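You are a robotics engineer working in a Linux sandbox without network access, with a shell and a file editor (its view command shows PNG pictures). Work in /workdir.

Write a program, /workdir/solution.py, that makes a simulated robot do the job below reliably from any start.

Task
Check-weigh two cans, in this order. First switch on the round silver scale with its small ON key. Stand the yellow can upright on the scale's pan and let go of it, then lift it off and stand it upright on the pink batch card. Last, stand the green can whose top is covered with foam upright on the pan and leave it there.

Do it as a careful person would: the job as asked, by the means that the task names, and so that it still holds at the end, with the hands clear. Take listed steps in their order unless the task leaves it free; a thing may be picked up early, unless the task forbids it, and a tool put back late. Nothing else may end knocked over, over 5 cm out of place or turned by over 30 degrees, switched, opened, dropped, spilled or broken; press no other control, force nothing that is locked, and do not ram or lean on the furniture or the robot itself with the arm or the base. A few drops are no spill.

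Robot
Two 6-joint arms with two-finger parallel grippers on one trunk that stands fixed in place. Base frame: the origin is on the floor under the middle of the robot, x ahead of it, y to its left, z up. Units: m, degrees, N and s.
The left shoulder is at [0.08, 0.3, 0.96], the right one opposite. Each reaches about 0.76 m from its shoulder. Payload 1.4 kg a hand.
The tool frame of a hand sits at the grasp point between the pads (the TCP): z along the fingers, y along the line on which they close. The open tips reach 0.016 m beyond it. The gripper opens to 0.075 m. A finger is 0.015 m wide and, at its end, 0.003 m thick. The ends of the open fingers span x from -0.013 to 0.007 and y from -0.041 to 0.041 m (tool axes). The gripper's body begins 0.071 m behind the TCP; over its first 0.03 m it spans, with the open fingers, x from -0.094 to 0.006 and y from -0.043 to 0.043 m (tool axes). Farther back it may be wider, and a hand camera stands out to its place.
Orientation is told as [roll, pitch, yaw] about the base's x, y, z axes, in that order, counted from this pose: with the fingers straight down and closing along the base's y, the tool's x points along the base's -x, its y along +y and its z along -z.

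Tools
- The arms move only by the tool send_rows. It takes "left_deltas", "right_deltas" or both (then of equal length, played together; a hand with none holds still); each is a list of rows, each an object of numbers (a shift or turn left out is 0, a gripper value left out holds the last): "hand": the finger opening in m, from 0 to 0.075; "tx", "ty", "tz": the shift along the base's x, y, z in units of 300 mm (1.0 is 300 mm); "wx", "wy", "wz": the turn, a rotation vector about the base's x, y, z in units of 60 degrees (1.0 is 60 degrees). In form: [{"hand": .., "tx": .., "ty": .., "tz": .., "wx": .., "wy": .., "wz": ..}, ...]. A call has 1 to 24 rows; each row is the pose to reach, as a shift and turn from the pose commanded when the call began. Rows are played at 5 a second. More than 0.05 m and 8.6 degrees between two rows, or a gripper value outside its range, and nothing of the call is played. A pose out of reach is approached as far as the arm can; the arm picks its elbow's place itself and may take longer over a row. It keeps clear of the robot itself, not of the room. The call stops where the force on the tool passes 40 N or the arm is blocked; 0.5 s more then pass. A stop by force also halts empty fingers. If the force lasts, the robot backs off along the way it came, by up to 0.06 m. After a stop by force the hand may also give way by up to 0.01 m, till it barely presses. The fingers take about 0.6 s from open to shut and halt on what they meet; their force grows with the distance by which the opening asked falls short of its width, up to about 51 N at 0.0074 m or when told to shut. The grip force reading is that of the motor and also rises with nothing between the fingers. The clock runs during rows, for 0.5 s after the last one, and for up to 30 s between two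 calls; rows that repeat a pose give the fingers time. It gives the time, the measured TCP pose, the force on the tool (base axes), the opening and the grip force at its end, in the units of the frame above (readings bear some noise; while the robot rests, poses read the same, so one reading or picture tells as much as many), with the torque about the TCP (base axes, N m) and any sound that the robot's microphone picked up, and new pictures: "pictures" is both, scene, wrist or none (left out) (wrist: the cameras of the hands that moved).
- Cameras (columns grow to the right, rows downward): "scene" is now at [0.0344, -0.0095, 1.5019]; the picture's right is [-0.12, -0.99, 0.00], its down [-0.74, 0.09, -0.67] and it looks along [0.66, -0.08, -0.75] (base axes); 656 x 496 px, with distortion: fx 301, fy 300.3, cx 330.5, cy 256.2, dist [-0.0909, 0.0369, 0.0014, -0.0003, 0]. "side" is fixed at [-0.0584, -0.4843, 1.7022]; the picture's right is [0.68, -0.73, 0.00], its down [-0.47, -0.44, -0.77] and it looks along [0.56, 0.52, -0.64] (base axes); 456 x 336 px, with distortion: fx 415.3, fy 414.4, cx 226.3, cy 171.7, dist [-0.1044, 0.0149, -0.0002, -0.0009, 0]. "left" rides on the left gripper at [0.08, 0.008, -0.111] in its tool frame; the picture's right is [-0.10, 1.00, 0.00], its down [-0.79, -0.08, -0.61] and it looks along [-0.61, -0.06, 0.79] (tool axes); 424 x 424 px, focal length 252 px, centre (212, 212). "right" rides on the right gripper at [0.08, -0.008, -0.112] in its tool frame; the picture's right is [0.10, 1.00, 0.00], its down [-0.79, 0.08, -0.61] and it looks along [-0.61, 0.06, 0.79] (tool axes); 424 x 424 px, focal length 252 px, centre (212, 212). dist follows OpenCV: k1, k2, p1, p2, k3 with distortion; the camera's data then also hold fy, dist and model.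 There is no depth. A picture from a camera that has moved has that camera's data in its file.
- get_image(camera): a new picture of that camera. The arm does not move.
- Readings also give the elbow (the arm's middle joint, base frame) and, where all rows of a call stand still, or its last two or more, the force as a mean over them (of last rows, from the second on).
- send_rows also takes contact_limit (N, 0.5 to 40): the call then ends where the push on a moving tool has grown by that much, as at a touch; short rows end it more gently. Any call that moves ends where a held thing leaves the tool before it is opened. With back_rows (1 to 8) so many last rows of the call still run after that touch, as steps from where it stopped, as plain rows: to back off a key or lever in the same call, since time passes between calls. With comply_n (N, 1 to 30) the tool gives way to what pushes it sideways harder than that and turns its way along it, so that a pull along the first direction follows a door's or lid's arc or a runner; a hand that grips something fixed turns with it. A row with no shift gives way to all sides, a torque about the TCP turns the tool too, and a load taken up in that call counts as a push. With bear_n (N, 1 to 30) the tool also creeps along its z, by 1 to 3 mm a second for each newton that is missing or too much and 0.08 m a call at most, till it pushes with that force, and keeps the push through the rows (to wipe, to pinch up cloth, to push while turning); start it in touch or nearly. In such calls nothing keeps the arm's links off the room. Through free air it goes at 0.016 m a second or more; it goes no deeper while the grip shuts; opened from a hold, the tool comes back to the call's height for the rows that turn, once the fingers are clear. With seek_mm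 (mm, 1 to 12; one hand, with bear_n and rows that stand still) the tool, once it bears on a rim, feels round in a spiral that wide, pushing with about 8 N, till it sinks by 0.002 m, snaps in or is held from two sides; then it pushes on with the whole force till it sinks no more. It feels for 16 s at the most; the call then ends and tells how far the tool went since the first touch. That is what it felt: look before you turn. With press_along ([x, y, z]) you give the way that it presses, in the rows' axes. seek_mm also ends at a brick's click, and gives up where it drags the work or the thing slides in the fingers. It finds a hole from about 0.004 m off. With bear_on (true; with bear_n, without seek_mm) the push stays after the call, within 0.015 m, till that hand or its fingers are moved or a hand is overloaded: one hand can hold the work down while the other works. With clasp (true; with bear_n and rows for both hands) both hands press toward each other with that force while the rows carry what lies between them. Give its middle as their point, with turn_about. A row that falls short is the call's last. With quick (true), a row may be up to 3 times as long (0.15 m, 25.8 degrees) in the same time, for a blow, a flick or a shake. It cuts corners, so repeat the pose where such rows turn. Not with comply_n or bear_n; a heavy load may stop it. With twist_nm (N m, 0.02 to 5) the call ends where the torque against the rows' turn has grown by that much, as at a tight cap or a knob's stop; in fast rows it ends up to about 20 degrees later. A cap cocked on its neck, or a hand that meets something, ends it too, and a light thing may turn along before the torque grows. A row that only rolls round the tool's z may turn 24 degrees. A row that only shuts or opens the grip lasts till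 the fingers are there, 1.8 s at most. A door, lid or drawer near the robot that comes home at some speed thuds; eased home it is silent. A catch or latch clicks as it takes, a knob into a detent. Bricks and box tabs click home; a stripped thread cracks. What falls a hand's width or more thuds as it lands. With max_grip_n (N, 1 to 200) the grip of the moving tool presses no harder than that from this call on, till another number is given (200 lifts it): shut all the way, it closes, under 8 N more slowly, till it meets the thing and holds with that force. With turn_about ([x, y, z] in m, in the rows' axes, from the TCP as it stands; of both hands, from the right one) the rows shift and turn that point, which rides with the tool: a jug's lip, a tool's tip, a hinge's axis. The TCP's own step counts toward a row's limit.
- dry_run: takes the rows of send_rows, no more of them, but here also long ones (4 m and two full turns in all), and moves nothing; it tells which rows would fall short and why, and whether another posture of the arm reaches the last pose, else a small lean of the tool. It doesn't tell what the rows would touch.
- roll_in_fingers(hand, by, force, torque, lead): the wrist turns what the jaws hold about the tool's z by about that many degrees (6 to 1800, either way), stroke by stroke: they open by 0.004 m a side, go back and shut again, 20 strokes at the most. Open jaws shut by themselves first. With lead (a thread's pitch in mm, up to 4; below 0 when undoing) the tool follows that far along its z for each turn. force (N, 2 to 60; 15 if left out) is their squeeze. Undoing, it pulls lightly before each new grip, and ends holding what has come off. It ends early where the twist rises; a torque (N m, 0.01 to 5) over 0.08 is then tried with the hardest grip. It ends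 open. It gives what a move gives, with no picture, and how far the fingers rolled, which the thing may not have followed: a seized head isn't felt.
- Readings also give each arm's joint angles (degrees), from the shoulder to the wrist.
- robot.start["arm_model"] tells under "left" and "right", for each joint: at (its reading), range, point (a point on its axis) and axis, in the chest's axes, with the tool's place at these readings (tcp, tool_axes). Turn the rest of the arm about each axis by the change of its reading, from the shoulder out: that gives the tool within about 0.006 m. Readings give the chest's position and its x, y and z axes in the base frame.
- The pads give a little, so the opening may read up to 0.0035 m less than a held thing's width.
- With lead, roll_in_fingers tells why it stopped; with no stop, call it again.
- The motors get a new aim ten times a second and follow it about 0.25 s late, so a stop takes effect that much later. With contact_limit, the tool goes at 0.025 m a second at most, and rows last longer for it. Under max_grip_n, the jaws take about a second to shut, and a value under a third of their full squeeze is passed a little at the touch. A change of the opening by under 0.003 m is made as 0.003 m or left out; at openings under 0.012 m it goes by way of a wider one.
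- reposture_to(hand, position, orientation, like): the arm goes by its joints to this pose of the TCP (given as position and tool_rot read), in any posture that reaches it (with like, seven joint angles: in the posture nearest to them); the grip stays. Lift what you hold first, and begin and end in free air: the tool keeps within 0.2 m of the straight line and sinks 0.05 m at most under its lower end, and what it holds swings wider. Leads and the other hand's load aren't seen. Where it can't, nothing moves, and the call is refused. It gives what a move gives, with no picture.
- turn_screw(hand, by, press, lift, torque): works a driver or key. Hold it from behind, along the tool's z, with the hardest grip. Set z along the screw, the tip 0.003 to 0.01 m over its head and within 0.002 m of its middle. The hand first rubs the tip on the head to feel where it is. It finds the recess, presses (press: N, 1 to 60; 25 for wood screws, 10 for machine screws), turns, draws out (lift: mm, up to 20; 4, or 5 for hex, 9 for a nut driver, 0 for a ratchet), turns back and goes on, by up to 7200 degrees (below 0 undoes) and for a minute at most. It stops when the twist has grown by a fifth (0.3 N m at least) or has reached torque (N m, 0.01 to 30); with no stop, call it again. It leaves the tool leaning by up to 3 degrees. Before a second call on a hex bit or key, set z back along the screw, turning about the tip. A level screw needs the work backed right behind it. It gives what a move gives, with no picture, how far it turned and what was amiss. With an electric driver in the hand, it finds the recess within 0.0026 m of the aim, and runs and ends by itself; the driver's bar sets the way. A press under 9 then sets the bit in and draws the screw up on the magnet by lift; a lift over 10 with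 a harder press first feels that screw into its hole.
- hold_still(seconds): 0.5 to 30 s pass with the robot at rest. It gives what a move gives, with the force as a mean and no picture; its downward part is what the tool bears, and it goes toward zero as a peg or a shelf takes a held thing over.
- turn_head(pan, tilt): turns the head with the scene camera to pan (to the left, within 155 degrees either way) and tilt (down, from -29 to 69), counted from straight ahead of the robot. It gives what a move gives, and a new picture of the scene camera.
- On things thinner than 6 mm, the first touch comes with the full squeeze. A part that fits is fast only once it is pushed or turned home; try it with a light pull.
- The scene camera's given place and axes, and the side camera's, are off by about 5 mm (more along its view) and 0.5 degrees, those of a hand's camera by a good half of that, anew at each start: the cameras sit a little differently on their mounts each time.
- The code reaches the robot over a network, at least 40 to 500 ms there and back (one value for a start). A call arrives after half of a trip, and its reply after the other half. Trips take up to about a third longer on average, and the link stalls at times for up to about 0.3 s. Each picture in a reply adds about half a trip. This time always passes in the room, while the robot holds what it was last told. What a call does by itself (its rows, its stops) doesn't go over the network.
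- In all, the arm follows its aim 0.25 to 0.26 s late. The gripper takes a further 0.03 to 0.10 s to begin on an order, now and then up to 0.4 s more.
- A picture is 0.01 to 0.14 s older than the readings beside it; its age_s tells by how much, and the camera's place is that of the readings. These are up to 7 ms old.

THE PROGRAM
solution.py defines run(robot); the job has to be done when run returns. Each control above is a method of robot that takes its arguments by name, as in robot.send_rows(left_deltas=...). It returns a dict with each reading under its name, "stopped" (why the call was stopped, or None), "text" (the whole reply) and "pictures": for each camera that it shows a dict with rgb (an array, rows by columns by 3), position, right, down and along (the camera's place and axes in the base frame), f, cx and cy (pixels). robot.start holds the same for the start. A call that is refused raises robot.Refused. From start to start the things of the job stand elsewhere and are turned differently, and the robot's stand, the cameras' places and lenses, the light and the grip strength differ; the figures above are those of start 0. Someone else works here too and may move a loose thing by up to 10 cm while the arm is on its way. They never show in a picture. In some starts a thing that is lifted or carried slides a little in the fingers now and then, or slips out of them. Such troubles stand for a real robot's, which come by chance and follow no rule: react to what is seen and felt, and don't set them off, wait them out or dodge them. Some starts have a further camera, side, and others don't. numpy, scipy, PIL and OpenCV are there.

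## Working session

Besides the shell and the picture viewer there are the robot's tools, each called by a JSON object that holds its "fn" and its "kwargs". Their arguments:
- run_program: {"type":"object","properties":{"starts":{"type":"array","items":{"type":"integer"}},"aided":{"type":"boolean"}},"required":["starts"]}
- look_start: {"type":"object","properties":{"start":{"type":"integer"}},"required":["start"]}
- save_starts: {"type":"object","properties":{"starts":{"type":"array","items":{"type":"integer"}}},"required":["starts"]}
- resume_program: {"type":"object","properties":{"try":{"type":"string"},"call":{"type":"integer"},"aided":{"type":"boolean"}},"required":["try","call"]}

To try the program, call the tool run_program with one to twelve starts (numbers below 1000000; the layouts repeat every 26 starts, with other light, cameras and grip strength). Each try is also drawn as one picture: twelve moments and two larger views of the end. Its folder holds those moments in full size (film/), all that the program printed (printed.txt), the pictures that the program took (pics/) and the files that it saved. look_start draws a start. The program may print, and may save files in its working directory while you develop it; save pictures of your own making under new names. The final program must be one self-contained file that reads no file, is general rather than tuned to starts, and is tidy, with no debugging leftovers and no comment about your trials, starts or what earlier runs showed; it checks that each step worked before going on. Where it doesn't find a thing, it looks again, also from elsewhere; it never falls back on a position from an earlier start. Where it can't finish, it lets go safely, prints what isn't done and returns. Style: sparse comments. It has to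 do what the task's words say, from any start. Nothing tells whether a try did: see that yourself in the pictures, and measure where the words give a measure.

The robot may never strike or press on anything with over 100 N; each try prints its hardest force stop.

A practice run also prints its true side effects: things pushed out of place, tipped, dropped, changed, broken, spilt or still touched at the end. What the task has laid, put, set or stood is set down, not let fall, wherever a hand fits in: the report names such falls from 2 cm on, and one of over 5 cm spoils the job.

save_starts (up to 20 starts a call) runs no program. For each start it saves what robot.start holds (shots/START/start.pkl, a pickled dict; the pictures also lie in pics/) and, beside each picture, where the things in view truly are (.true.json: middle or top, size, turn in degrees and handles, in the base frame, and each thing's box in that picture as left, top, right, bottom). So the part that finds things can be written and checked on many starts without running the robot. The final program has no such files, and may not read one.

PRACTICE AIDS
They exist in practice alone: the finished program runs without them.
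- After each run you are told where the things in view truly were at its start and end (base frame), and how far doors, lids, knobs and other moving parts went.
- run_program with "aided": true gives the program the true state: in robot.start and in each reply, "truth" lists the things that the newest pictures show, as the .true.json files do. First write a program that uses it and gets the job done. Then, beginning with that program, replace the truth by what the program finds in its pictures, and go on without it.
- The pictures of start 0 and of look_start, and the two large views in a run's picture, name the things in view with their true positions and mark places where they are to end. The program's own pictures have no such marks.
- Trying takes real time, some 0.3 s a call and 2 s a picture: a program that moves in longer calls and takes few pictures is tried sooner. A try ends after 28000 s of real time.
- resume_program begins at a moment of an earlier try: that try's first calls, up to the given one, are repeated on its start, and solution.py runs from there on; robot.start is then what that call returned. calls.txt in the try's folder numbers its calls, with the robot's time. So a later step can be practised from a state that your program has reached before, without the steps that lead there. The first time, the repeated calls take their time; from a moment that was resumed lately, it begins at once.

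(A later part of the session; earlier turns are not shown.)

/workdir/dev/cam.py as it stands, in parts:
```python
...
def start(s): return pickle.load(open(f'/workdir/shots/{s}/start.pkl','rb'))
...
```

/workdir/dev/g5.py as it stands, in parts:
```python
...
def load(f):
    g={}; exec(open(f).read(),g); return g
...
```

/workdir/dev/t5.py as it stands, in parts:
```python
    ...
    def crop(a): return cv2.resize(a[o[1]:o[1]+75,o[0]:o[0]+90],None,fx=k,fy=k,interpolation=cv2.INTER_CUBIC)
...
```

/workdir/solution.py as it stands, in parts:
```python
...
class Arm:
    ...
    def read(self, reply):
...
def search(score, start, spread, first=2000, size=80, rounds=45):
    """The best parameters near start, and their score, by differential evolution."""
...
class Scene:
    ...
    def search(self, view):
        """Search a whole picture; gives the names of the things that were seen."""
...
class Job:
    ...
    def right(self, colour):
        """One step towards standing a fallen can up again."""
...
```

View /workdir/dev/o.png

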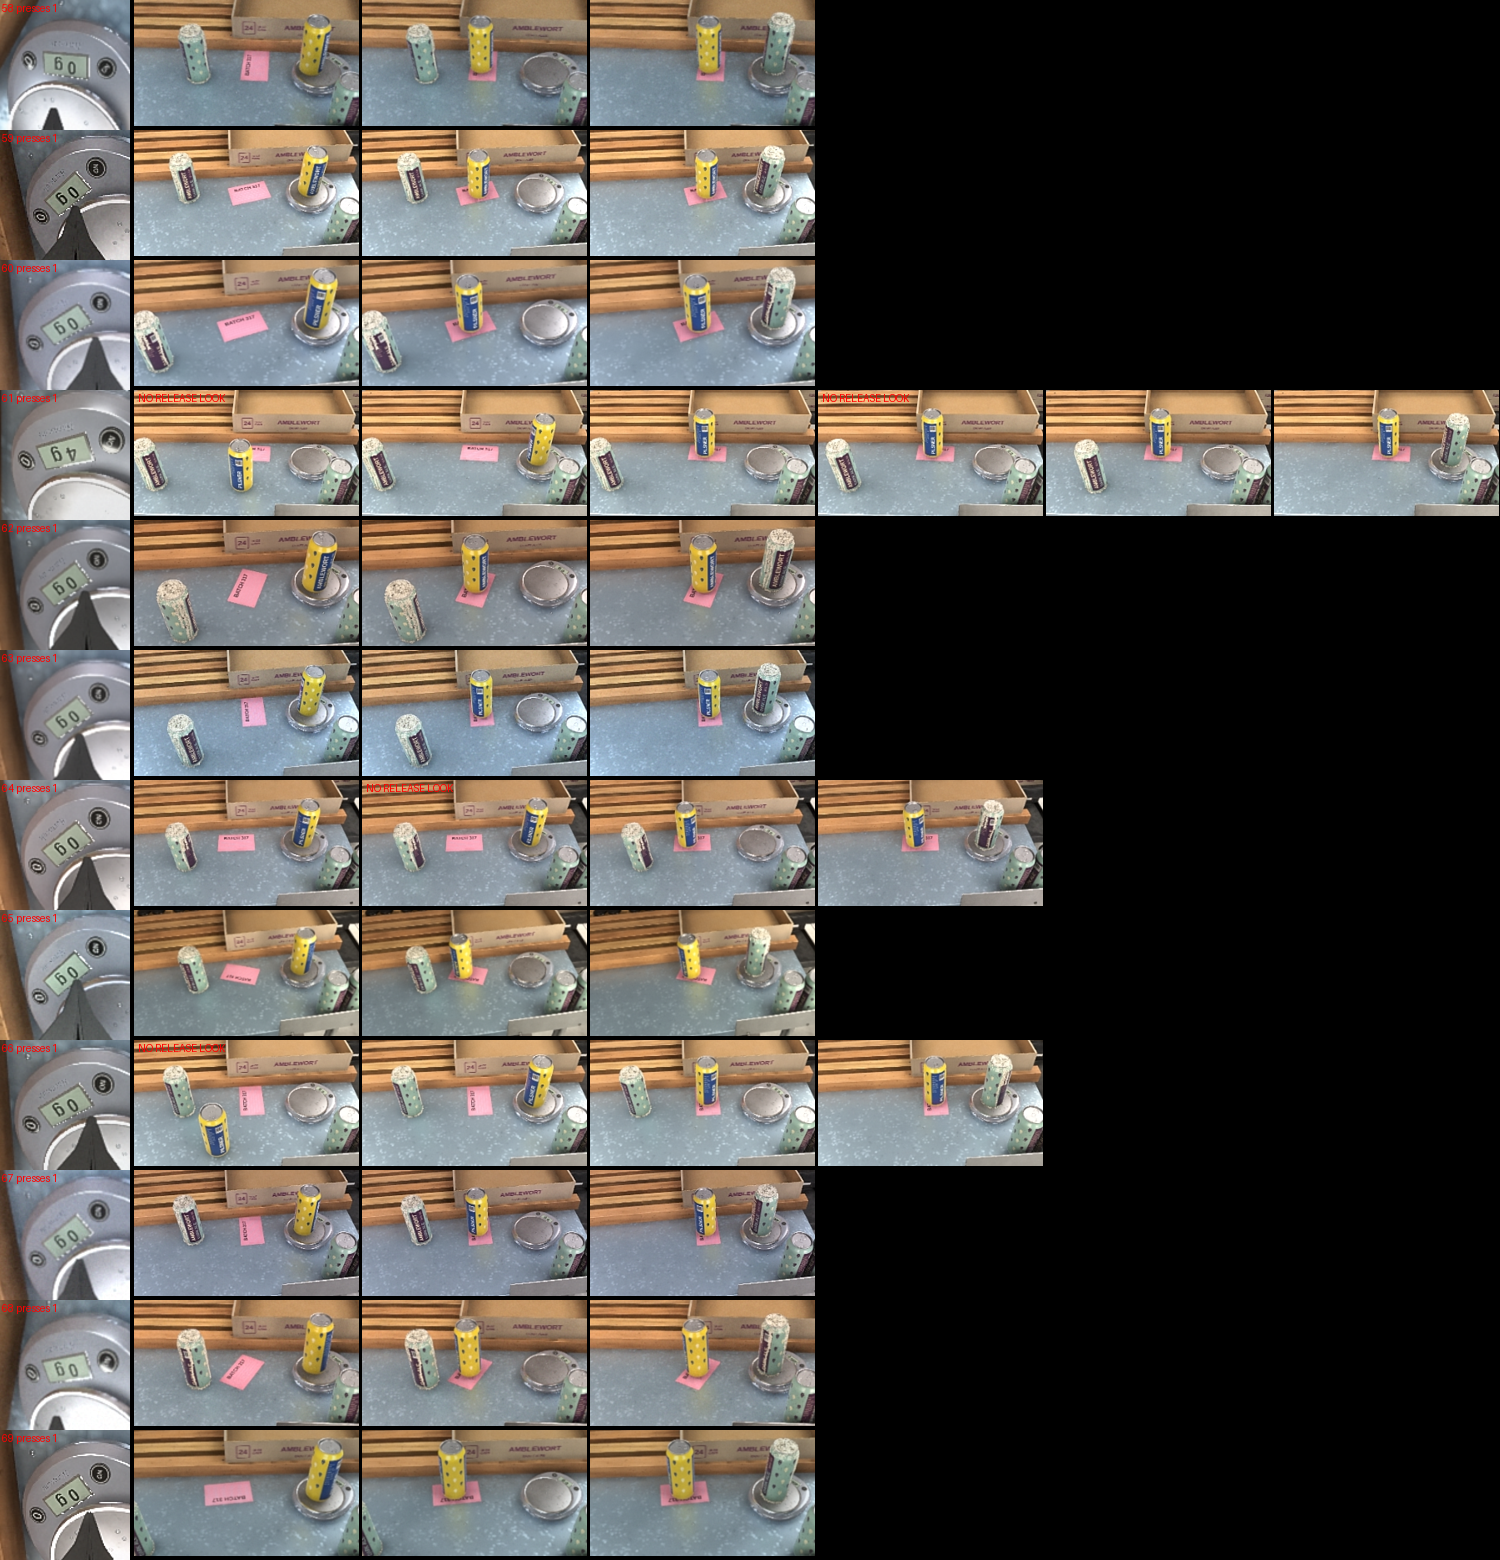

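View /workdir/runs/030_start61/film.png

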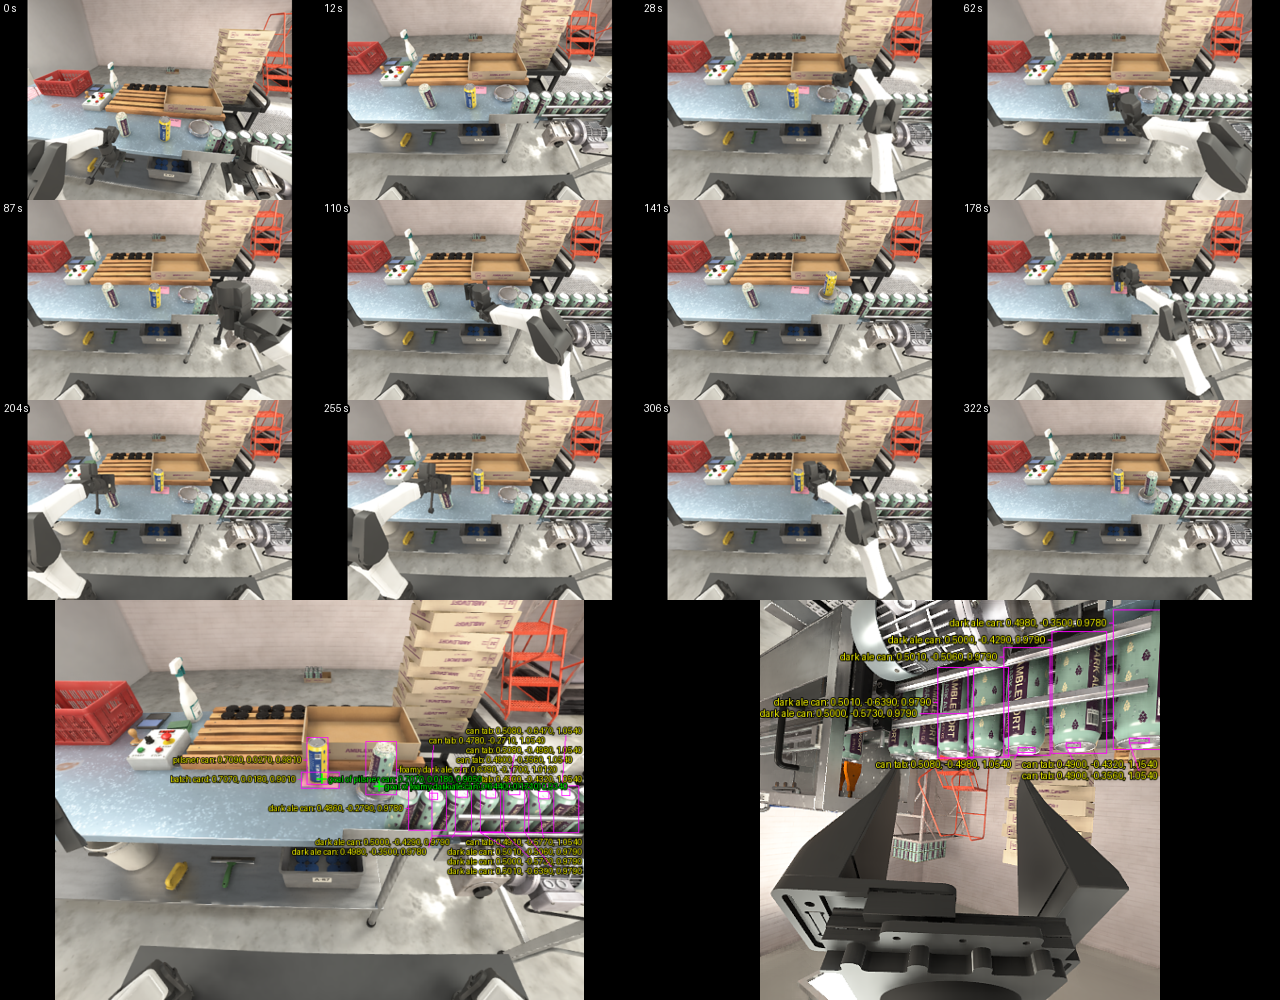

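```bash
cd /workdir && head -26 runs/030_start61/calls.txt | tr '\n' ';'; ls runs/030_start61/pics/*.png | head -24 | xargs -n1 basename | tr '\n' ' '; cat > dev/g6.py <<'EOF'
import sys,glob,json,runpy,numpy as np
from PIL import Image,ImageDraw
g=runpy.run_path('/workdir/solution.py')
d=sys.argv[1]
F=[f for f in sorted(glob.glob(d+'/pics/*.png')) if 7<int(f.split('/')[-1][:3])<int(sys.argv[2]) and 'scene' not in f]
W=Image.new('RGB',(424*4,424))
for i,f in enumerate(F[:4]):
    im=Image.open(f).convert('RGB'); ImageDraw.Draw(im).text((4,4),f[-13:],fill='red'); W.paste(im,(424*i,0))
W.save('dev/o.png')
def view(f):
    j=json.load(open(f[:-3]+'json')); j['rgb']=np.array(Image.open(f).convert('RGB')); return g['View'](j)
for f in sorted(glob.glob(d+'/pics/*scene.png'))[2:]:
    s,sc=g['find_scale'](view(f),np.array([.652,-.163,.9]),.05)
    print(f[-13:],None if s is None else s.round(3),round(float(sc),2))
EOF
python3 dev/g6.py runs/030_start61 28
```

```text
1 5.1 s send_rows;2 5.2 s get_image;3 10.3 s send_rows;4 10.4 s get_image;5 11.8 s turn_head;6 12.0 s get_image;7 14.1 s turn_head;8 14.3 s get_image;9 17.1 s send_rows;10 21.8 s send_rows;11 25.8 s send_rows;12 25.9 s get_image;13 28.3 s send_rows;14 29.3 s send_rows;15 29.4 s get_image;16 30.9 s send_rows;17 32.2 s send_rows;18 32.3 s get_image;19 33.6 s send_rows;20 34.6 s send_rows;21 35.6 s send_rows;22 41.0 s send_rows;23 43.2 s send_rows;24 43.4 s get_image;25 48.8 s send_rows;26 53.0 s send_rows;000_left.png 000_right.png 000_scene.png 000_side.png 003_left.png 006_right.png 007_scene.png 008_scene.png 009_scene.png 010_scene.png 015_right.png 019_right.png 022_right.png 030_right.png 036_scene.png 040_right.png 044_right.png 047_right.png 050_scene.png 058_scene.png 061_right.png 065_right.png 069_right.png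 072_scene.png 008_scene.png [  0.653  -0.156 -49.151] 0.84
009_scene.png [  0.655  -0.154 -50.058] 0.84
010_scene.png [  0.655  -0.154 -50.359] 0.82
036_scene.png [  0.647  -0.164 -53.36 ] 0.71
050_scene.png [  0.649  -0.163 -54.361] 0.68
058_scene.png [  0.646  -0.165 -52.44 ] 0.71
072_scene.png [  0.648  -0.164 -53.867] 0.69
081_scene.png [  0.661  -0.121 -38.675] 0.26
082_scene.png [  0.667  -0.106 -62.821] 0.42
097_scene.png [  0.695  -0.171 -27.229] 0.49
107_scene.png [  0.647  -0.164 -53.1  ] 0.7
108_scene.png [  0.647  -0.164 -53.152] 0.69
119_scene.png [  0.647  -0.165 -53.383] 0.71
125_scene.png [  0.647  -0.164 -53.249] 0.71
139_scene.png [  0.647  -0.164 -52.956] 0.7
147_scene.png [  0.647  -0.164 -53.141] 0.69
158_scene.png [  0.646  -0.163 -54.168] 0.7
169_scene.png [  0.68   -0.111 -64.623] 0.21
170_scene.png [ 0.668 -0.136 -1.603] 0.15
171_scene.png [ 0.662 -0.131 -6.19 ] 0.13
```

View /workdir/dev/o.png

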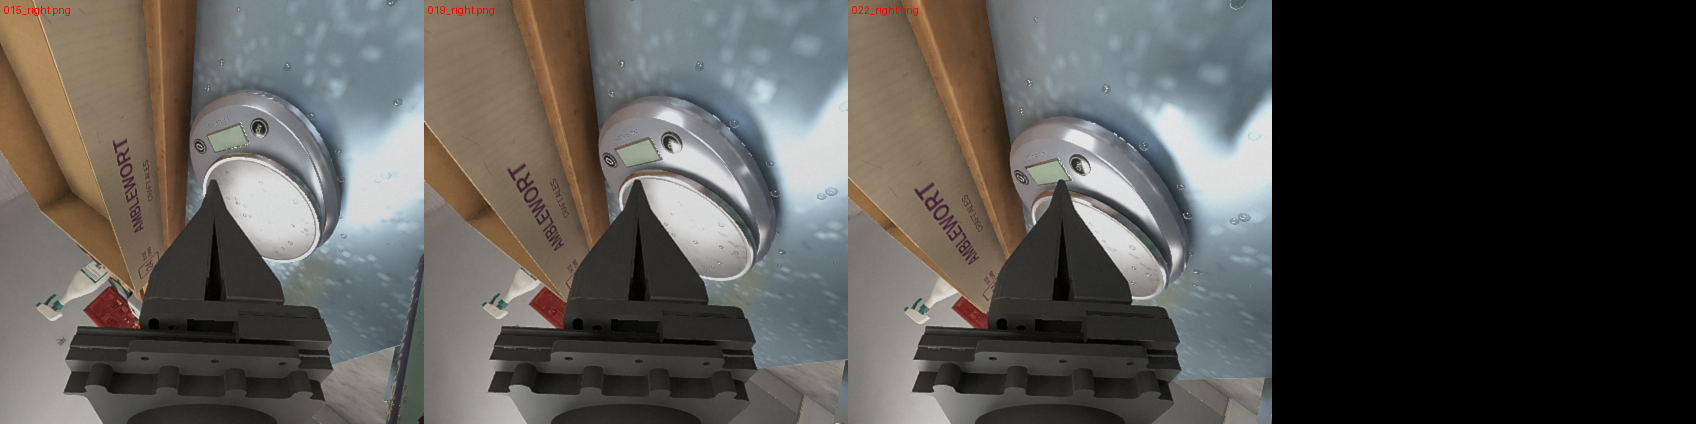

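```bash
cd /workdir && python3 - <<'EOF'
from PIL import Image
import json,glob,numpy as np
d='runs/030_start61/pics/'
W=Image.new('RGB',(1500,500))
for i,(f,b) in enumerate([('022_right',(140,90,360,310)),('030_right',(140,60,360,280)),('030_right',(190,105,290,205))]):
    W.paste(Image.open(d+f+'.png').convert('RGB').crop(b).resize((500,500),Image.LANCZOS),(500*i,0))
W.save('dev/o.png')
for f in ['015','019','022','030']:
    j=json.load(open(d+f+'_right.json')); print(f,np.round(j['position'],3),np.round(j['along'],2))
EOF
ls runs/030_start61/film
```

```text
015 [ 0.609 -0.357  1.094] [ 0.31  0.79 -0.53]
019 [ 0.62  -0.361  1.045] [ 0.33  0.83 -0.44]
022 [ 0.62  -0.365  1.027] [ 0.33  0.83 -0.44]
030 [ 0.613 -0.366  1.086] [ 0.34  0.84 -0.43]
00_0s.png
01_12s.png
02_28s.png
03_62s.png
04_87s.png
05_110s.png
06_141s.png
07_178s.png
08_204s.png
09_255s.png
10_306s.png
11_322s.png
```

View /workdir/dev/o.png

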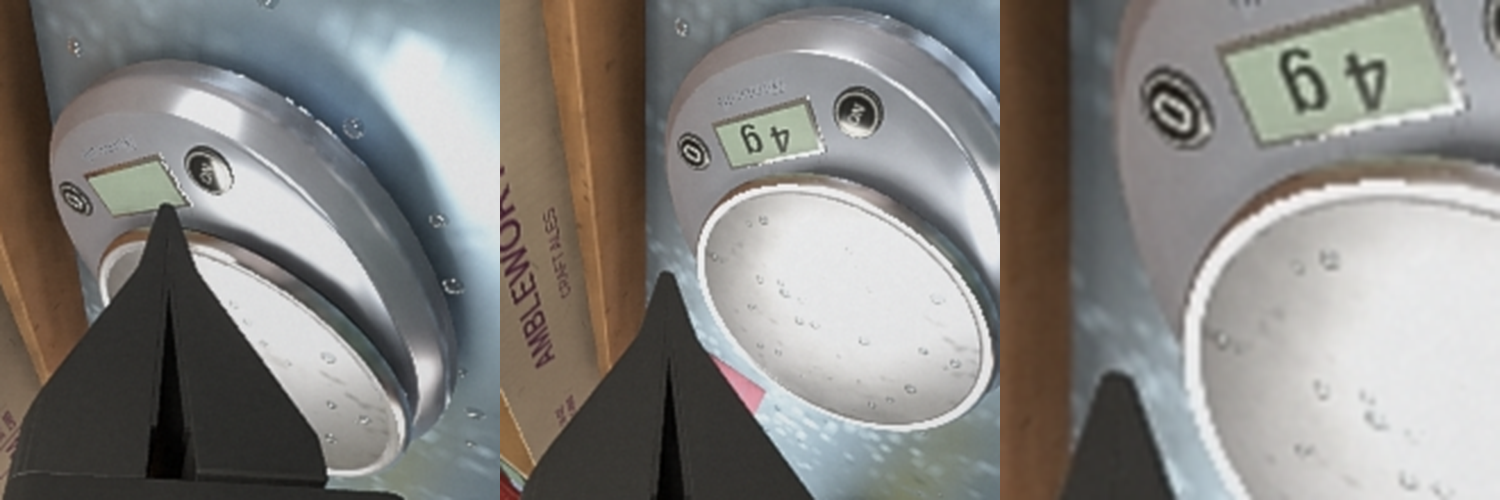

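```bash
cd /workdir && cat > dev/g7.py <<'EOF'
"""Shift of the scale between the head pictures before and after the key press."""
import sys,glob,json,re,numpy as np
from PIL import Image
from multiprocessing import Pool
g={}; exec(open('solution.py').read(),g)
def view(f):
    j=json.load(open(f[:-3]+'json')); j['rgb']=np.array(Image.open(f).convert('RGB')); return g['View'](j)
def one(d):
    n=int(re.search(r'start(\d+)',d).group(1))
    T=[t for t in json.load(open(f'shots/{n%26}/pics/000_scene.true.json'))['things'] if t['name']=='scale pan']
    P=sorted(glob.glob(d+'/pics/*.png'))[3:]
    hand=[i for i,f in enumerate(P) if 'scene' not in f and 'side' not in f and i>3 and any('scene' in x for x in P[1:i])]
    if not hand or not T: return None
    before=[f for f in P[:hand[0]] if 'scene' in f][-1:]; after=[f for f in P[hand[0]:] if 'scene' in f][:1]
    if not before or not after: return None
    (a,sa),(b,sb)=(g['find_scale'](view(f),np.r_[T[0]['top'][:2],.9],.05) for f in before+after)
    if min(sa,sb)<.6: return None
    return d[5:],T[0]['top'][:2],((b-a)*[1000,1000,1]).round(1)
with Pool(2) as p: R=[r for r in p.map(one,sorted(glob.glob('runs/0[123]*_start*'))) if r]
print(len(R))
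for r in sorted(R,key=lambda r:-np.hypot(*r[2][:2]))[:12]: print(r)
EOF
python3 dev/g7.py; python3 - <<'EOF'
from PIL import Image,ImageDraw
import glob
F=sorted(glob.glob('/workdir/runs/030_start61/pics/*right.png'))
F=[f for f in F if int(f.split('/')[-1][:3]) in range(73,95) or int(f.split('/')[-1][:3])>158]
W=Image.new('RGB',(300*len(F),300))
for i,f in enumerate(F):
    im=Image.open(f).convert('RGB').crop((62,0,362,300)); ImageDraw.Draw(im).text((4,4),f[-13:],fill='red'); W.paste(im,(300*i,0))
W.save('/workdir/dev/o.png')
EOF
```

```text
79
('030_start61', [0.652, -0.163], array([ -8. , -10.1,  -3. ]))
('018_start16', [0.652, -0.113], array([ 8.2,  4.5, -6.5]))
('020_start16', [0.652, -0.113], array([ 5.7,  3. , -4.8]))
('027_start8', [0.552, -0.213], array([ 4. ,  3.1, -2.9]))
('030_start59', [0.552, -0.213], array([ 3.2,  2.1, -2.6]))
('017_start12', [0.552, -0.213], array([ 1.7,  2.2, -1.7]))
('027_start25', [0.652, -0.113], array([-2.4, -1.2,  1.7]))
('029_start52', [0.552, -0.213], array([-1.8, -1.3,  1.4]))
('021_start42', [0.652, -0.113], array([-1.6,  0.6,  0.4]))
('020_start2', [0.652, -0.063], array([-0.5, -1.4,  0.5]))
('030_start64', [0.552, -0.213], array([ 0.7,  1.1, -1.4]))
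('021_start44', [0.652, -0.113], array([-1.2, -0.4, -0.3]))
```

View /workdir/dev/o.png

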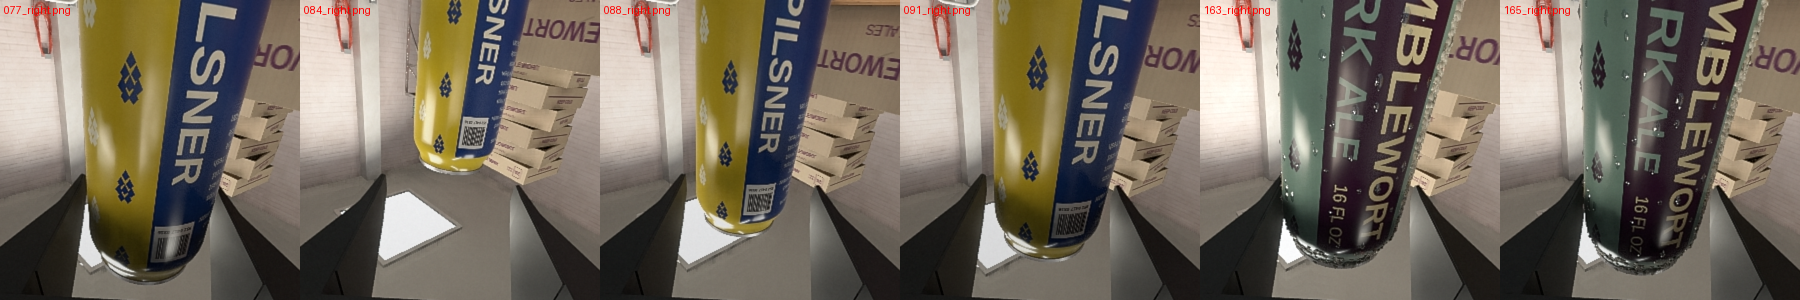

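```bash
cd /workdir && cp solution.py dev/solution_v4.py
```

```text
(no output)
```

{"fn": "run_program", "kwargs": {"starts": [70,71,72,73,74,75,76,77,78,79,80,81]}}

```text
start 70: the program ran to its end; ended at 215 s after 84 calls; force stops 0; side effects: none; picture: runs/031_start70/film.png
truly, at the start (base frame, m): scale power key middle [0.676, -0.195, 0.924], slid to -0.0 (shut 0.0, open 0.002); pilsner can middle [0.568, 0.13, 0.978], turned -173.0 degrees; scale pan top [0.652, -0.113, 0.934], turned -90.0 degrees; batch card middle [0.687, 0.08, 0.901], turned 92.0 degrees; foamy dark ale can middle [0.605, 0.326, 0.978], turned 159.0 degrees; dark ale can middle [0.486, -0.229, 0.978], turned 5.0 degrees; dark ale can middle [0.498, -0.3, 0.978], turned 38.0 degrees; dark ale can middle [0.492, -0.159, 0.978], turned 125.0 degrees; can tab middle [0.478, -0.221, 1.054], turned to -0.0 degrees (shut 0.0, open 85.0); dark ale can middle [0.5, -0.379, 0.979], turned 26.0 degrees; can tab middle [0.49, -0.306, 1.054], turned to -0.0 degrees (shut 0.0, open 85.0); can tab middle [0.5, -0.167, 1.054], turned to -0.0 degrees (shut 0.0, open 85.0); can tab middle [0.49, -0.382, 1.054], turned to -0.0 degrees (shut 0.0, open 85.0); can tab middle [0.569, 0.119, 1.054], turned to -0.0 degrees (shut 0.0, open 85.0); dark ale can middle [0.501, -0.456, 0.979], turned -74.0 degrees; can tab middle [0.508, -0.448, 1.054], turned to -0.0 degrees (shut 0.0, open 85.0)
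truly, at the end (base frame, m): scale power key middle [0.676, -0.195, 0.924], slid to -0.0 (shut 0.0, open 0.002); pilsner can middle [0.69, 0.085, 0.981], turned -179.0 degrees; scale pan top [0.652, -0.113, 0.934], turned -90.0 degrees; batch card middle [0.687, 0.08, 0.901], turned 92.0 degrees; foamy dark ale can middle [0.65, -0.096, 1.012], turned 111.0 degrees; can tab middle [0.491, -0.527, 1.054], turned to -0.0 degrees (shut 0.0, open 85.0); can tab middle [0.49, -0.382, 1.054], turned to -0.0 degrees (shut 0.0, open 85.0); can tab middle [0.508, -0.448, 1.054], turned to -0.0 degrees (shut 0.0, open 85.0); can tab middle [0.49, -0.306, 1.054], turned to -0.0 degrees (shut 0.0, open 85.0); dark ale can middle [0.501, -0.456, 0.979], turned -74.0 degrees; dark ale can middle [0.5, -0.523, 0.979], turned 172.0 degrees; dark ale can middle [0.5, -0.379, 0.979], turned 26.0 degrees; dark ale can middle [0.501, -0.589, 0.979], turned -98.0 degrees; dark ale can middle [0.498, -0.3, 0.978], turned 38.0 degrees; can tab middle [0.478, -0.221, 1.054], turned to -0.0 degrees (shut 0.0, open 85.0); near outfeed clamp knob middle [0.402, -0.74, 1.007], turned to 0.0 degrees (shut 0.0, open 180.0)
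truly, parts that move: scale power key slides from 0 (shut) to 2 (open) mm: -0 at the start, -0 to -0 on the way, -0 at the end; can tab turns from 0 (shut) to 85 (open) degrees: -0 at the start, -0 to -0 on the way, -0 at the end; can tab turns from 0 (shut) to 85 (open) degrees: -0 at the start, -0 to -0 on the way, -0 at the end; can tab turns from 0 (shut) to 85 (open) degrees: -0 at the start, -0 to -0 on the way, -0 at the end; can tab turns from 0 (shut) to 85 (open) degrees: -0 at the start, -0 to -0 on the way, -0 at the end; can tab turns from 0 (shut) to 85 (open) degrees: -0 at the start, -0 to -0 on the way, -0 at the end; can tab turns from 0 (shut) to 85 (open) degrees: -0 at the start, -0 to -0 on the way, -0 at the end; near outfeed clamp knob turns from 0 (shut) to 180 (open) degrees: 0 at the start, 0 to 0 on the way, 0 at the end
Done.

start 71: the program ran to its end; ended at 296 s after 132 calls; force stops 0; side effects: none; picture: runs/031_start71/film.png
truly, at the start (base frame, m): scale power key middle [0.576, -0.295, 0.924], slid to -0.0 (shut 0.0, open 0.002); pilsner can middle [0.47, -0.015, 0.978], turned 79.0 degrees; scale pan top [0.552, -0.213, 0.934], turned -90.0 degrees; batch card middle [0.583, 0.035, 0.901], turned 74.0 degrees; foamy dark ale can middle [0.395, 0.09, 0.978], turned 84.0 degrees; can tab middle [0.39, -0.482, 1.054], turned to -0.0 degrees (shut 0.0, open 85.0); can tab middle [0.39, -0.406, 1.054], turned to -0.0 degrees (shut 0.0, open 85.0); dark ale can middle [0.4, -0.479, 0.979], turned 26.0 degrees; dark ale can middle [0.398, -0.4, 0.978], turned 38.0 degrees; can tab middle [0.408, -0.548, 1.054], turned to -0.0 degrees (shut 0.0, open 85.0); dark ale can middle [0.401, -0.556, 0.979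], turned -74.0 degrees; can tab middle [0.378, -0.321, 1.054], turned to -0.0 degrees (shut 0.0, open 85.0); dark ale can middle [0.386, -0.329, 0.978], turned 5.0 degrees; can tab middle [0.391, -0.627, 1.054], turned to -0.0 degrees (shut 0.0, open 85.0); dark ale can middle [0.4, -0.623, 0.979], turned 172.0 degrees; can tab middle [0.4, -0.267, 1.054], turned to -0.0 degrees (shut 0.0, open 85.0)
truly, at the end (base frame, m): scale power key middle [0.576, -0.295, 0.924], slid to -0.0 (shut 0.0, open 0.002); pilsner can middle [0.585, 0.033, 0.981], turned 46.0 degrees; scale pan top [0.552, -0.213, 0.934], turned -90.0 degrees; batch card middle [0.583, 0.035, 0.901], turned 74.0 degrees; foamy dark ale can middle [0.562, -0.212, 1.012], turned 6.0 degrees; can tab middle [0.39, -0.482, 1.054], turned to -0.0 degrees (shut 0.0, open 85.0); can tab middle [0.39, -0.406, 1.054], turned to -0.0 degrees (shut 0.0, open 85.0); can tab middle [0.408, -0.548, 1.054], turned to -0.0 degrees (shut 0.0, open 85.0); can tab middle [0.378, -0.321, 1.054], turned to -0.0 degrees (shut 0.0, open 85.0); dark ale can middle [0.4, -0.479, 0.979], turned 26.0 degrees; dark ale can middle [0.398, -0.4, 0.978], turned 38.0 degrees; can tab middle [0.391, -0.627, 1.054], turned to -0.0 degrees (shut 0.0, open 85.0); dark ale can middle [0.401, -0.556, 0.979], turned -74.0 degrees; dark ale can middle [0.386, -0.329, 0.978], turned 5.0 degrees; can tab middle [0.4, -0.267, 1.054], turned to -0.0 degrees (shut 0.0, open 85.0); dark ale can middle [0.4, -0.623, 0.979], turned 172.0 degrees
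truly, parts that move: scale power key slides from 0 (shut) to 2 (open) mm: -0 at the start, -0 to -0 on the way, -0 at the end; can tab turns from 0 (shut) to 85 (open) degrees: -0 at the start, -0 to -0 on the way, -0 at the end; can tab turns from 0 (shut) to 85 (open) degrees: -0 at the start, -0 to -0 on the way, -0 at the end; can tab turns from 0 (shut) to 85 (open) degrees: -0 at the start, -0 to -0 on the way, -0 at the end; can tab turns from 0 (shut) to 85 (open) degrees: -0 at the start, -0 to -0 on the way, -0 at the end; can tab turns from 0 (shut) to 85 (open) degrees: -0 at the start, -0 to -0 on the way, -0 at the end; can tab turns from 0 (shut) to 85 (open) degrees: -0 at the start, -0 to -0 on the way, -0 at the end; scale zero key slides from 0 (shut) to 2 (open) mm: -0 at the start, -0 to -0 on the way, -0 at the end
Done.

start 72: the program ran to its end; ended at 251 s after 110 calls; force stops 0; side effects: none; picture: runs/031_start72/film.png
truly, at the start (base frame, m): scale power key middle [0.676, -0.195, 0.924], slid to -0.0 (shut 0.0, open 0.002); pilsner can middle [0.672, 0.188, 0.978], turned -118.0 degrees; scale pan top [0.652, -0.113, 0.934], turned -90.0 degrees; batch card middle [0.697, 0.06, 0.901], turned 0.0 degrees; foamy dark ale can middle [0.505, 0.321, 0.978], turned 156.0 degrees; dark ale can middle [0.486, -0.229, 0.978], turned 5.0 degrees; dark ale can middle [0.498, -0.3, 0.978], turned 38.0 degrees; dark ale can middle [0.492, -0.159, 0.978], turned 125.0 degrees; can tab middle [0.478, -0.221, 1.054], turned to -0.0 degrees (shut 0.0, open 85.0); dark ale can middle [0.5, -0.379, 0.979], turned 26.0 degrees; can tab middle [0.49, -0.306, 1.054], turned to -0.0 degrees (shut 0.0, open 85.0);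 can tab middle [0.5, -0.167, 1.054], turned to -0.0 degrees (shut 0.0, open 85.0); can tab middle [0.49, -0.382, 1.054], turned to -0.0 degrees (shut 0.0, open 85.0); dark ale can middle [0.501, -0.456, 0.979], turned -74.0 degrees; can tab middle [0.508, -0.448, 1.054], turned to -0.0 degrees (shut 0.0, open 85.0); dark ale can middle [0.5, -0.523, 0.979], turned 172.0 degrees
truly, at the end (base frame, m): scale power key middle [0.676, -0.196, 0.924], slid to -0.0 (shut 0.0, open 0.002); pilsner can middle [0.688, 0.06, 0.981], turned 160.0 degrees; scale pan top [0.652, -0.113, 0.934], turned -90.0 degrees; batch card middle [0.697, 0.06, 0.901], turned 0.0 degrees; foamy dark ale can middle [0.65, -0.113, 1.012], turned 109.0 degrees; can tab middle [0.491, -0.527, 1.054], turned to -0.0 degrees (shut 0.0, open 85.0); can tab middle [0.49, -0.382, 1.054], turned to -0.0 degrees (shut 0.0, open 85.0); can tab middle [0.508, -0.448, 1.054], turned to -0.0 degrees (shut 0.0, open 85.0); can tab middle [0.49, -0.306, 1.054], turned to -0.0 degrees (shut 0.0, open 85.0); can tab middle [0.508, -0.597, 1.054], turned to -0.0 degrees (shut 0.0, open 85.0); dark ale can middle [0.501, -0.456, 0.979], turned -74.0 degrees; dark ale can middle [0.5, -0.523, 0.979], turned 172.0 degrees; dark ale can middle [0.5, -0.379, 0.979], turned 26.0 degrees; dark ale can middle [0.501, -0.589, 0.979], turned -98.0 degrees; near outfeed clamp knob middle [0.402, -0.74, 1.007], turned to 0.0 degrees (shut 0.0, open 180.0); dark ale can middle [0.498, -0.3, 0.978], turned 38.0 degrees
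truly, parts that move: scale power key slides from 0 (shut) to 2 (open) mm: -0 at the start, -0 to -0 on the way, -0 at the end; can tab turns from 0 (shut) to 85 (open) degrees: -0 at the start, -0 to -0 on the way, -0 at the end; can tab turns from 0 (shut) to 85 (open) degrees: -0 at the start, -0 to -0 on the way, -0 at the end; can tab turns from 0 (shut) to 85 (open) degrees: -0 at the start, -0 to -0 on the way, -0 at the end; can tab turns from 0 (shut) to 85 (open) degrees: -0 at the start, -0 to -0 on the way, -0 at the end; can tab turns from 0 (shut) to 85 (open) degrees: -0 at the start, -0 to -0 on the way, -0 at the end; can tab turns from 0 (shut) to 85 (open) degrees: -0 at the start, -0 to -0 on the way, -0 at the end; can tab turns from 0 (shut) to 85 (open) degrees: -0 at the start, -0 to -0 on the way, -0 at the end
Done.

start 73: the program ran to its end; ended at 223 s after 89 calls; force stops 0; side effects: none; picture: runs/031_start73/film.png
truly, at the start (base frame, m): scale power key middle [0.676, -0.195, 0.924], slid to -0.0 (shut 0.0, open 0.002); pilsner can middle [0.578, 0.166, 0.978], turned 17.0 degrees; scale pan top [0.652, -0.113, 0.934], turned -90.0 degrees; batch card middle [0.697, 0.06, 0.901], turned 0.0 degrees; foamy dark ale can middle [0.585, 0.269, 0.978], turned -146.0 degrees; dark ale can middle [0.486, -0.229, 0.978], turned 5.0 degrees; dark ale can middle [0.498, -0.3, 0.978], turned 38.0 degrees; dark ale can middle [0.492, -0.159, 0.978], turned 125.0 degrees; can tab middle [0.478, -0.221, 1.054], turned to -0.0 degrees (shut 0.0, open 85.0); dark ale can middle [0.5, -0.379, 0.979], turned 26.0 degrees; can tab middle [0.49, -0.306, 1.054], turned to -0.0 degrees (shut 0.0, open 85.0); can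 tab middle [0.5, -0.167, 1.054], turned to -0.0 degrees (shut 0.0, open 85.0); can tab middle [0.575, 0.176, 1.054], turned to -0.0 degrees (shut 0.0, open 85.0); can tab middle [0.49, -0.382, 1.054], turned to -0.0 degrees (shut 0.0, open 85.0); dark ale can middle [0.501, -0.456, 0.979], turned -74.0 degrees; can tab middle [0.508, -0.448, 1.054], turned to -0.0 degrees (shut 0.0, open 85.0)
truly, at the end (base frame, m): scale power key middle [0.676, -0.196, 0.924], slid to -0.0 (shut 0.0, open 0.002); pilsner can middle [0.699, 0.056, 0.981], turned 46.0 degrees; scale pan top [0.652, -0.113, 0.934], turned -90.0 degrees; batch card middle [0.697, 0.06, 0.901], turned 0.0 degrees; foamy dark ale can middle [0.654, -0.11, 1.012], turned 173.0 degrees; can tab middle [0.491, -0.527, 1.054], turned to -0.0 degrees (shut 0.0, open 85.0); can tab middle [0.49, -0.382, 1.054], turned to -0.0 degrees (shut 0.0, open 85.0); can tab middle [0.508, -0.448, 1.054], turned to -0.0 degrees (shut 0.0, open 85.0); can tab middle [0.49, -0.306, 1.054], turned to -0.0 degrees (shut 0.0, open 85.0); dark ale can middle [0.501, -0.456, 0.979], turned -74.0 degrees; can tab middle [0.508, -0.597, 1.054], turned to -0.0 degrees (shut 0.0, open 85.0); dark ale can middle [0.5, -0.523, 0.979], turned 172.0 degrees; dark ale can middle [0.5, -0.379, 0.979], turned 26.0 degrees; dark ale can middle [0.501, -0.589, 0.979], turned -98.0 degrees; near outfeed clamp knob middle [0.402, -0.74, 1.007], turned to 0.0 degrees (shut 0.0, open 180.0); dark ale can middle [0.498, -0.3, 0.978], turned 38.0 degrees
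truly, parts that move: scale power key slides from 0 (shut) to 2 (open) mm: -0 at the start, -0 to -0 on the way, -0 at the end; can tab turns from 0 (shut) to 85 (open) degrees: -0 at the start, -0 to -0 on the way, -0 at the end; can tab turns from 0 (shut) to 85 (open) degrees: -0 at the start, -0 to -0 on the way, -0 at the end; can tab turns from 0 (shut) to 85 (open) degrees: -0 at the start, -0 to -0 on the way, -0 at the end; can tab turns from 0 (shut) to 85 (open) degrees: -0 at the start, -0 to -0 on the way, -0 at the end; can tab turns from 0 (shut) to 85 (open) degrees: -0 at the start, -0 to -0 on the way, -0 at the end; can tab turns from 0 (shut) to 85 (open) degrees: -0 at the start, -0 to -0 on the way, -0 at the end; can tab turns from 0 (shut) to 85 (open) degrees: -0 at the start, -0 to -0 on the way, -0 at the end
Done.

start 74: the program ran to its end; ended at 268 s after 105 calls; force stops 0; side effects: none; picture: runs/031_start74/film.png
truly, at the start (base frame, m): scale power key middle [0.676, -0.245, 0.924], slid to -0.0 (shut 0.0, open 0.002); pilsner can middle [0.494, 0.09, 0.978], turned -148.0 degrees; scale pan top [0.652, -0.163, 0.934], turned -90.0 degrees; batch card middle [0.689, 0.123, 0.901], turned 84.0 degrees; foamy dark ale can middle [0.489, 0.219, 0.978], turned 90.0 degrees; dark ale can middle [0.486, -0.279, 0.978], turned 5.0 degrees; dark ale can middle [0.498, -0.35, 0.978], turned 38.0 degrees; dark ale can middle [0.492, -0.209, 0.978], turned 125.0 degrees; can tab middle [0.478, -0.271, 1.054], turned to -0.0 degrees (shut 0.0, open 85.0); dark ale can middle [0.5, -0.429, 0.979], turned 26.0 degrees; can tab middle [0.49, -0.356, 1.054], turned to -0.0 degrees (shut 0.0, open 85.0); can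 tab middle [0.5, -0.217, 1.054], turned to -0.0 degrees (shut 0.0, open 85.0); can tab middle [0.49, -0.432, 1.054], turned to -0.0 degrees (shut 0.0, open 85.0); dark ale can middle [0.501, -0.506, 0.979], turned -74.0 degrees; can tab middle [0.508, -0.498, 1.054], turned to -0.0 degrees (shut 0.0, open 85.0); can tab middle [0.5, 0.081, 1.054], turned to -0.0 degrees (shut 0.0, open 85.0)
truly, at the end (base frame, m): scale power key middle [0.676, -0.245, 0.924], slid to -0.0 (shut 0.0, open 0.002); pilsner can middle [0.684, 0.117, 0.981], turned -139.0 degrees; scale pan top [0.652, -0.163, 0.934], turned -90.0 degrees; batch card middle [0.689, 0.123, 0.901], turned 84.0 degrees; foamy dark ale can middle [0.655, -0.166, 1.012], turned 9.0 degrees; can tab middle [0.49, -0.432, 1.054], turned to -0.0 degrees (shut 0.0, open 85.0); can tab middle [0.508, -0.498, 1.054], turned to -0.0 degrees (shut 0.0, open 85.0); can tab middle [0.49, -0.356, 1.054], turned to -0.0 degrees (shut 0.0, open 85.0); can tab middle [0.491, -0.577, 1.054], turned to -0.0 degrees (shut 0.0, open 85.0); dark ale can middle [0.5, -0.429, 0.979], turned 26.0 degrees; dark ale can middle [0.501, -0.506, 0.979], turned -74.0 degrees; can tab middle [0.478, -0.271, 1.054], turned to -0.0 degrees (shut 0.0, open 85.0); dark ale can middle [0.498, -0.35, 0.978], turned 38.0 degrees; dark ale can middle [0.5, -0.573, 0.979], turned 172.0 degrees; can tab middle [0.508, -0.647, 1.054], turned to -0.0 degrees (shut 0.0, open 85.0); dark ale can middle [0.486, -0.279, 0.978], turned 5.0 degrees
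truly, parts that move: scale power key slides from 0 (shut) to 2 (open) mm: -0 at the start, -0 to -0 on the way, -0 at the end; can tab turns from 0 (shut) to 85 (open) degrees: -0 at the start, -0 to -0 on the way, -0 at the end; can tab turns from 0 (shut) to 85 (open) degrees: -0 at the start, -0 to -0 on the way, -0 at the end; can tab turns from 0 (shut) to 85 (open) degrees: -0 at the start, -0 to -0 on the way, -0 at the end; can tab turns from 0 (shut) to 85 (open) degrees: -0 at the start, -0 to -0 on the way, -0 at the end; can tab turns from 0 (shut) to 85 (open) degrees: -0 at the start, -0 to -0 on the way, -0 at the end; can tab turns from 0 (shut) to 85 (open) degrees: -0 at the start, -0 to -0 on the way, -0 at the end; can tab turns from 0 (shut) to 85 (open) degrees: -0 at the start, -0 to -0 on the way, -0 at the end
Done.

start 75: the program ran to its end; ended at 246 s after 102 calls; force stops 0; side effects: none; picture: runs/031_start75/film.png
truly, at the start (base frame, m): pilsner can middle [0.531, 0.05, 0.978], turned -102.0 degrees; scale pan top [0.652, -0.163, 0.934], turned -90.0 degrees; batch card middle [0.697, 0.01, 0.901], turned 0.0 degrees; foamy dark ale can middle [0.626, 0.228, 0.978], turned 137.0 degrees; dark ale can middle [0.486, -0.279, 0.978], turned 5.0 degrees; dark ale can middle [0.498, -0.35, 0.978], turned 38.0 degrees; dark ale can middle [0.492, -0.209, 0.978], turned 125.0 degrees; can tab middle [0.478, -0.271, 1.054], turned to -0.0 degrees (shut 0.0, open 85.0); dark ale can middle [0.5, -0.429, 0.979], turned 26.0 degrees; can tab middle [0.49, -0.356, 1.054], turned to -0.0 degrees (shut 0.0, open 85.0); can tab middle [0.5, -0.217, 1.054], turned to -0.0 degrees (shut 0.0, open 85.0); can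 tab middle [0.49, -0.432, 1.054], turned to -0.0 degrees (shut 0.0, open 85.0); dark ale can middle [0.501, -0.506, 0.979], turned -74.0 degrees; can tab middle [0.508, -0.498, 1.054], turned to -0.0 degrees (shut 0.0, open 85.0); can tab middle [0.542, 0.048, 1.054], turned to -0.0 degrees (shut 0.0, open 85.0); dark ale can middle [0.5, -0.573, 0.979], turned 172.0 degrees
truly, at the end (base frame, m): pilsner can middle [0.688, 0.003, 0.981], turned -78.0 degrees; scale pan top [0.652, -0.163, 0.934], turned -90.0 degrees; batch card middle [0.697, 0.01, 0.901], turned 0.0 degrees; foamy dark ale can middle [0.659, -0.165, 1.012], turned 68.0 degrees; can tab middle [0.49, -0.432, 1.054], turned to -0.0 degrees (shut 0.0, open 85.0); can tab middle [0.49, -0.356, 1.054], turned to -0.0 degrees (shut 0.0, open 85.0); can tab middle [0.508, -0.498, 1.054], turned to -0.0 degrees (shut 0.0, open 85.0); can tab middle [0.491, -0.577, 1.054], turned to -0.0 degrees (shut 0.0, open 85.0); dark ale can middle [0.5, -0.429, 0.979], turned 26.0 degrees; dark ale can middle [0.501, -0.506, 0.979], turned -74.0 degrees; can tab middle [0.478, -0.271, 1.054], turned to -0.0 degrees (shut 0.0, open 85.0); dark ale can middle [0.498, -0.35, 0.978], turned 38.0 degrees; dark ale can middle [0.5, -0.573, 0.979], turned 172.0 degrees; can tab middle [0.508, -0.647, 1.054], turned to -0.0 degrees (shut 0.0, open 85.0); dark ale can middle [0.486, -0.279, 0.978], turned 5.0 degrees; dark ale can middle [0.501, -0.639, 0.979], turned -98.0 degrees
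truly, parts that move: can tab turns from 0 (shut) to 85 (open) degrees: -0 at the start, -0 to -0 on the way, -0 at the end; can tab turns from 0 (shut) to 85 (open) degrees: -0 at the start, -0 to -0 on the way, -0 at the end; can tab turns from 0 (shut) to 85 (open) degrees: -0 at the start, -0 to -0 on the way, -0 at the end; can tab turns from 0 (shut) to 85 (open) degrees: -0 at the start, -0 to -0 on the way, -0 at the end; can tab turns from 0 (shut) to 85 (open) degrees: -0 at the start, -0 to -0 on the way, -0 at the end; can tab turns from 0 (shut) to 85 (open) degrees: -0 at the start, -0 to -0 on the way, -0 at the end; can tab turns from 0 (shut) to 85 (open) degrees: -0 at the start, -0 to -0 on the way, -0 at the end; can tab turns from 0 (shut) to 85 (open) degrees: -0 at the start, -0 to -0 on the way, -0 at the end
Done.

start 76: the program ran to its end; ended at 261 s after 112 calls; force stops 0; side effects: none; picture: runs/031_start76/film.png
truly, at the start (base frame, m): scale power key middle [0.576, -0.295, 0.924], slid to -0.0 (shut 0.0, open 0.002); pilsner can middle [0.487, 0.085, 0.978], turned 5.0 degrees; scale pan top [0.552, -0.213, 0.934], turned -90.0 degrees; batch card middle [0.599, 0.06, 0.901], turned 102.0 degrees; foamy dark ale can middle [0.389, 0.218, 0.978], turned 34.0 degrees; can tab middle [0.39, -0.482, 1.054], turned to -0.0 degrees (shut 0.0, open 85.0); can tab middle [0.39, -0.406, 1.054], turned to -0.0 degrees (shut 0.0, open 85.0); dark ale can middle [0.4, -0.479, 0.979], turned 26.0 degrees; dark ale can middle [0.398, -0.4, 0.978], turned 38.0 degrees; can tab middle [0.408, -0.548, 1.054], turned to -0.0 degrees (shut 0.0, open 85.0); can tab middle [0.378, -0.321, 1.054], turned to -0.0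 degrees (shut 0.0, open 85.0); dark ale can middle [0.401, -0.556, 0.979], turned -74.0 degrees; dark ale can middle [0.386, -0.329, 0.978], turned 5.0 degrees; dark ale can middle [0.4, -0.623, 0.979], turned 172.0 degrees; can tab middle [0.4, -0.267, 1.054], turned to -0.0 degrees (shut 0.0, open 85.0); dark ale can middle [0.392, -0.259, 0.978], turned 125.0 degrees
truly, at the end (base frame, m): scale power key middle [0.576, -0.295, 0.924], slid to -0.0 (shut 0.0, open 0.002); pilsner can middle [0.594, 0.061, 0.981], turned 15.0 degrees; scale pan top [0.552, -0.213, 0.934], turned -90.0 degrees; batch card middle [0.599, 0.06, 0.901], turned 102.0 degrees; foamy dark ale can middle [0.554, -0.207, 1.012], turned -63.0 degrees; can tab middle [0.39, -0.482, 1.054], turned to -0.0 degrees (shut 0.0, open 85.0); can tab middle [0.39, -0.406, 1.054], turned to -0.0 degrees (shut 0.0, open 85.0); can tab middle [0.378, -0.321, 1.054], turned to -0.0 degrees (shut 0.0, open 85.0); can tab middle [0.408, -0.548, 1.054], turned to -0.0 degrees (shut 0.0, open 85.0); dark ale can middle [0.4, -0.479, 0.979], turned 26.0 degrees; dark ale can middle [0.398, -0.4, 0.978], turned 38.0 degrees; can tab middle [0.391, -0.627, 1.054], turned to -0.0 degrees (shut 0.0, open 85.0); dark ale can middle [0.401, -0.556, 0.979], turned -74.0 degrees; dark ale can middle [0.386, -0.329, 0.978], turned 5.0 degrees; can tab middle [0.4, -0.267, 1.054], turned to -0.0 degrees (shut 0.0, open 85.0); dark ale can middle [0.4, -0.623, 0.979], turned 172.0 degrees
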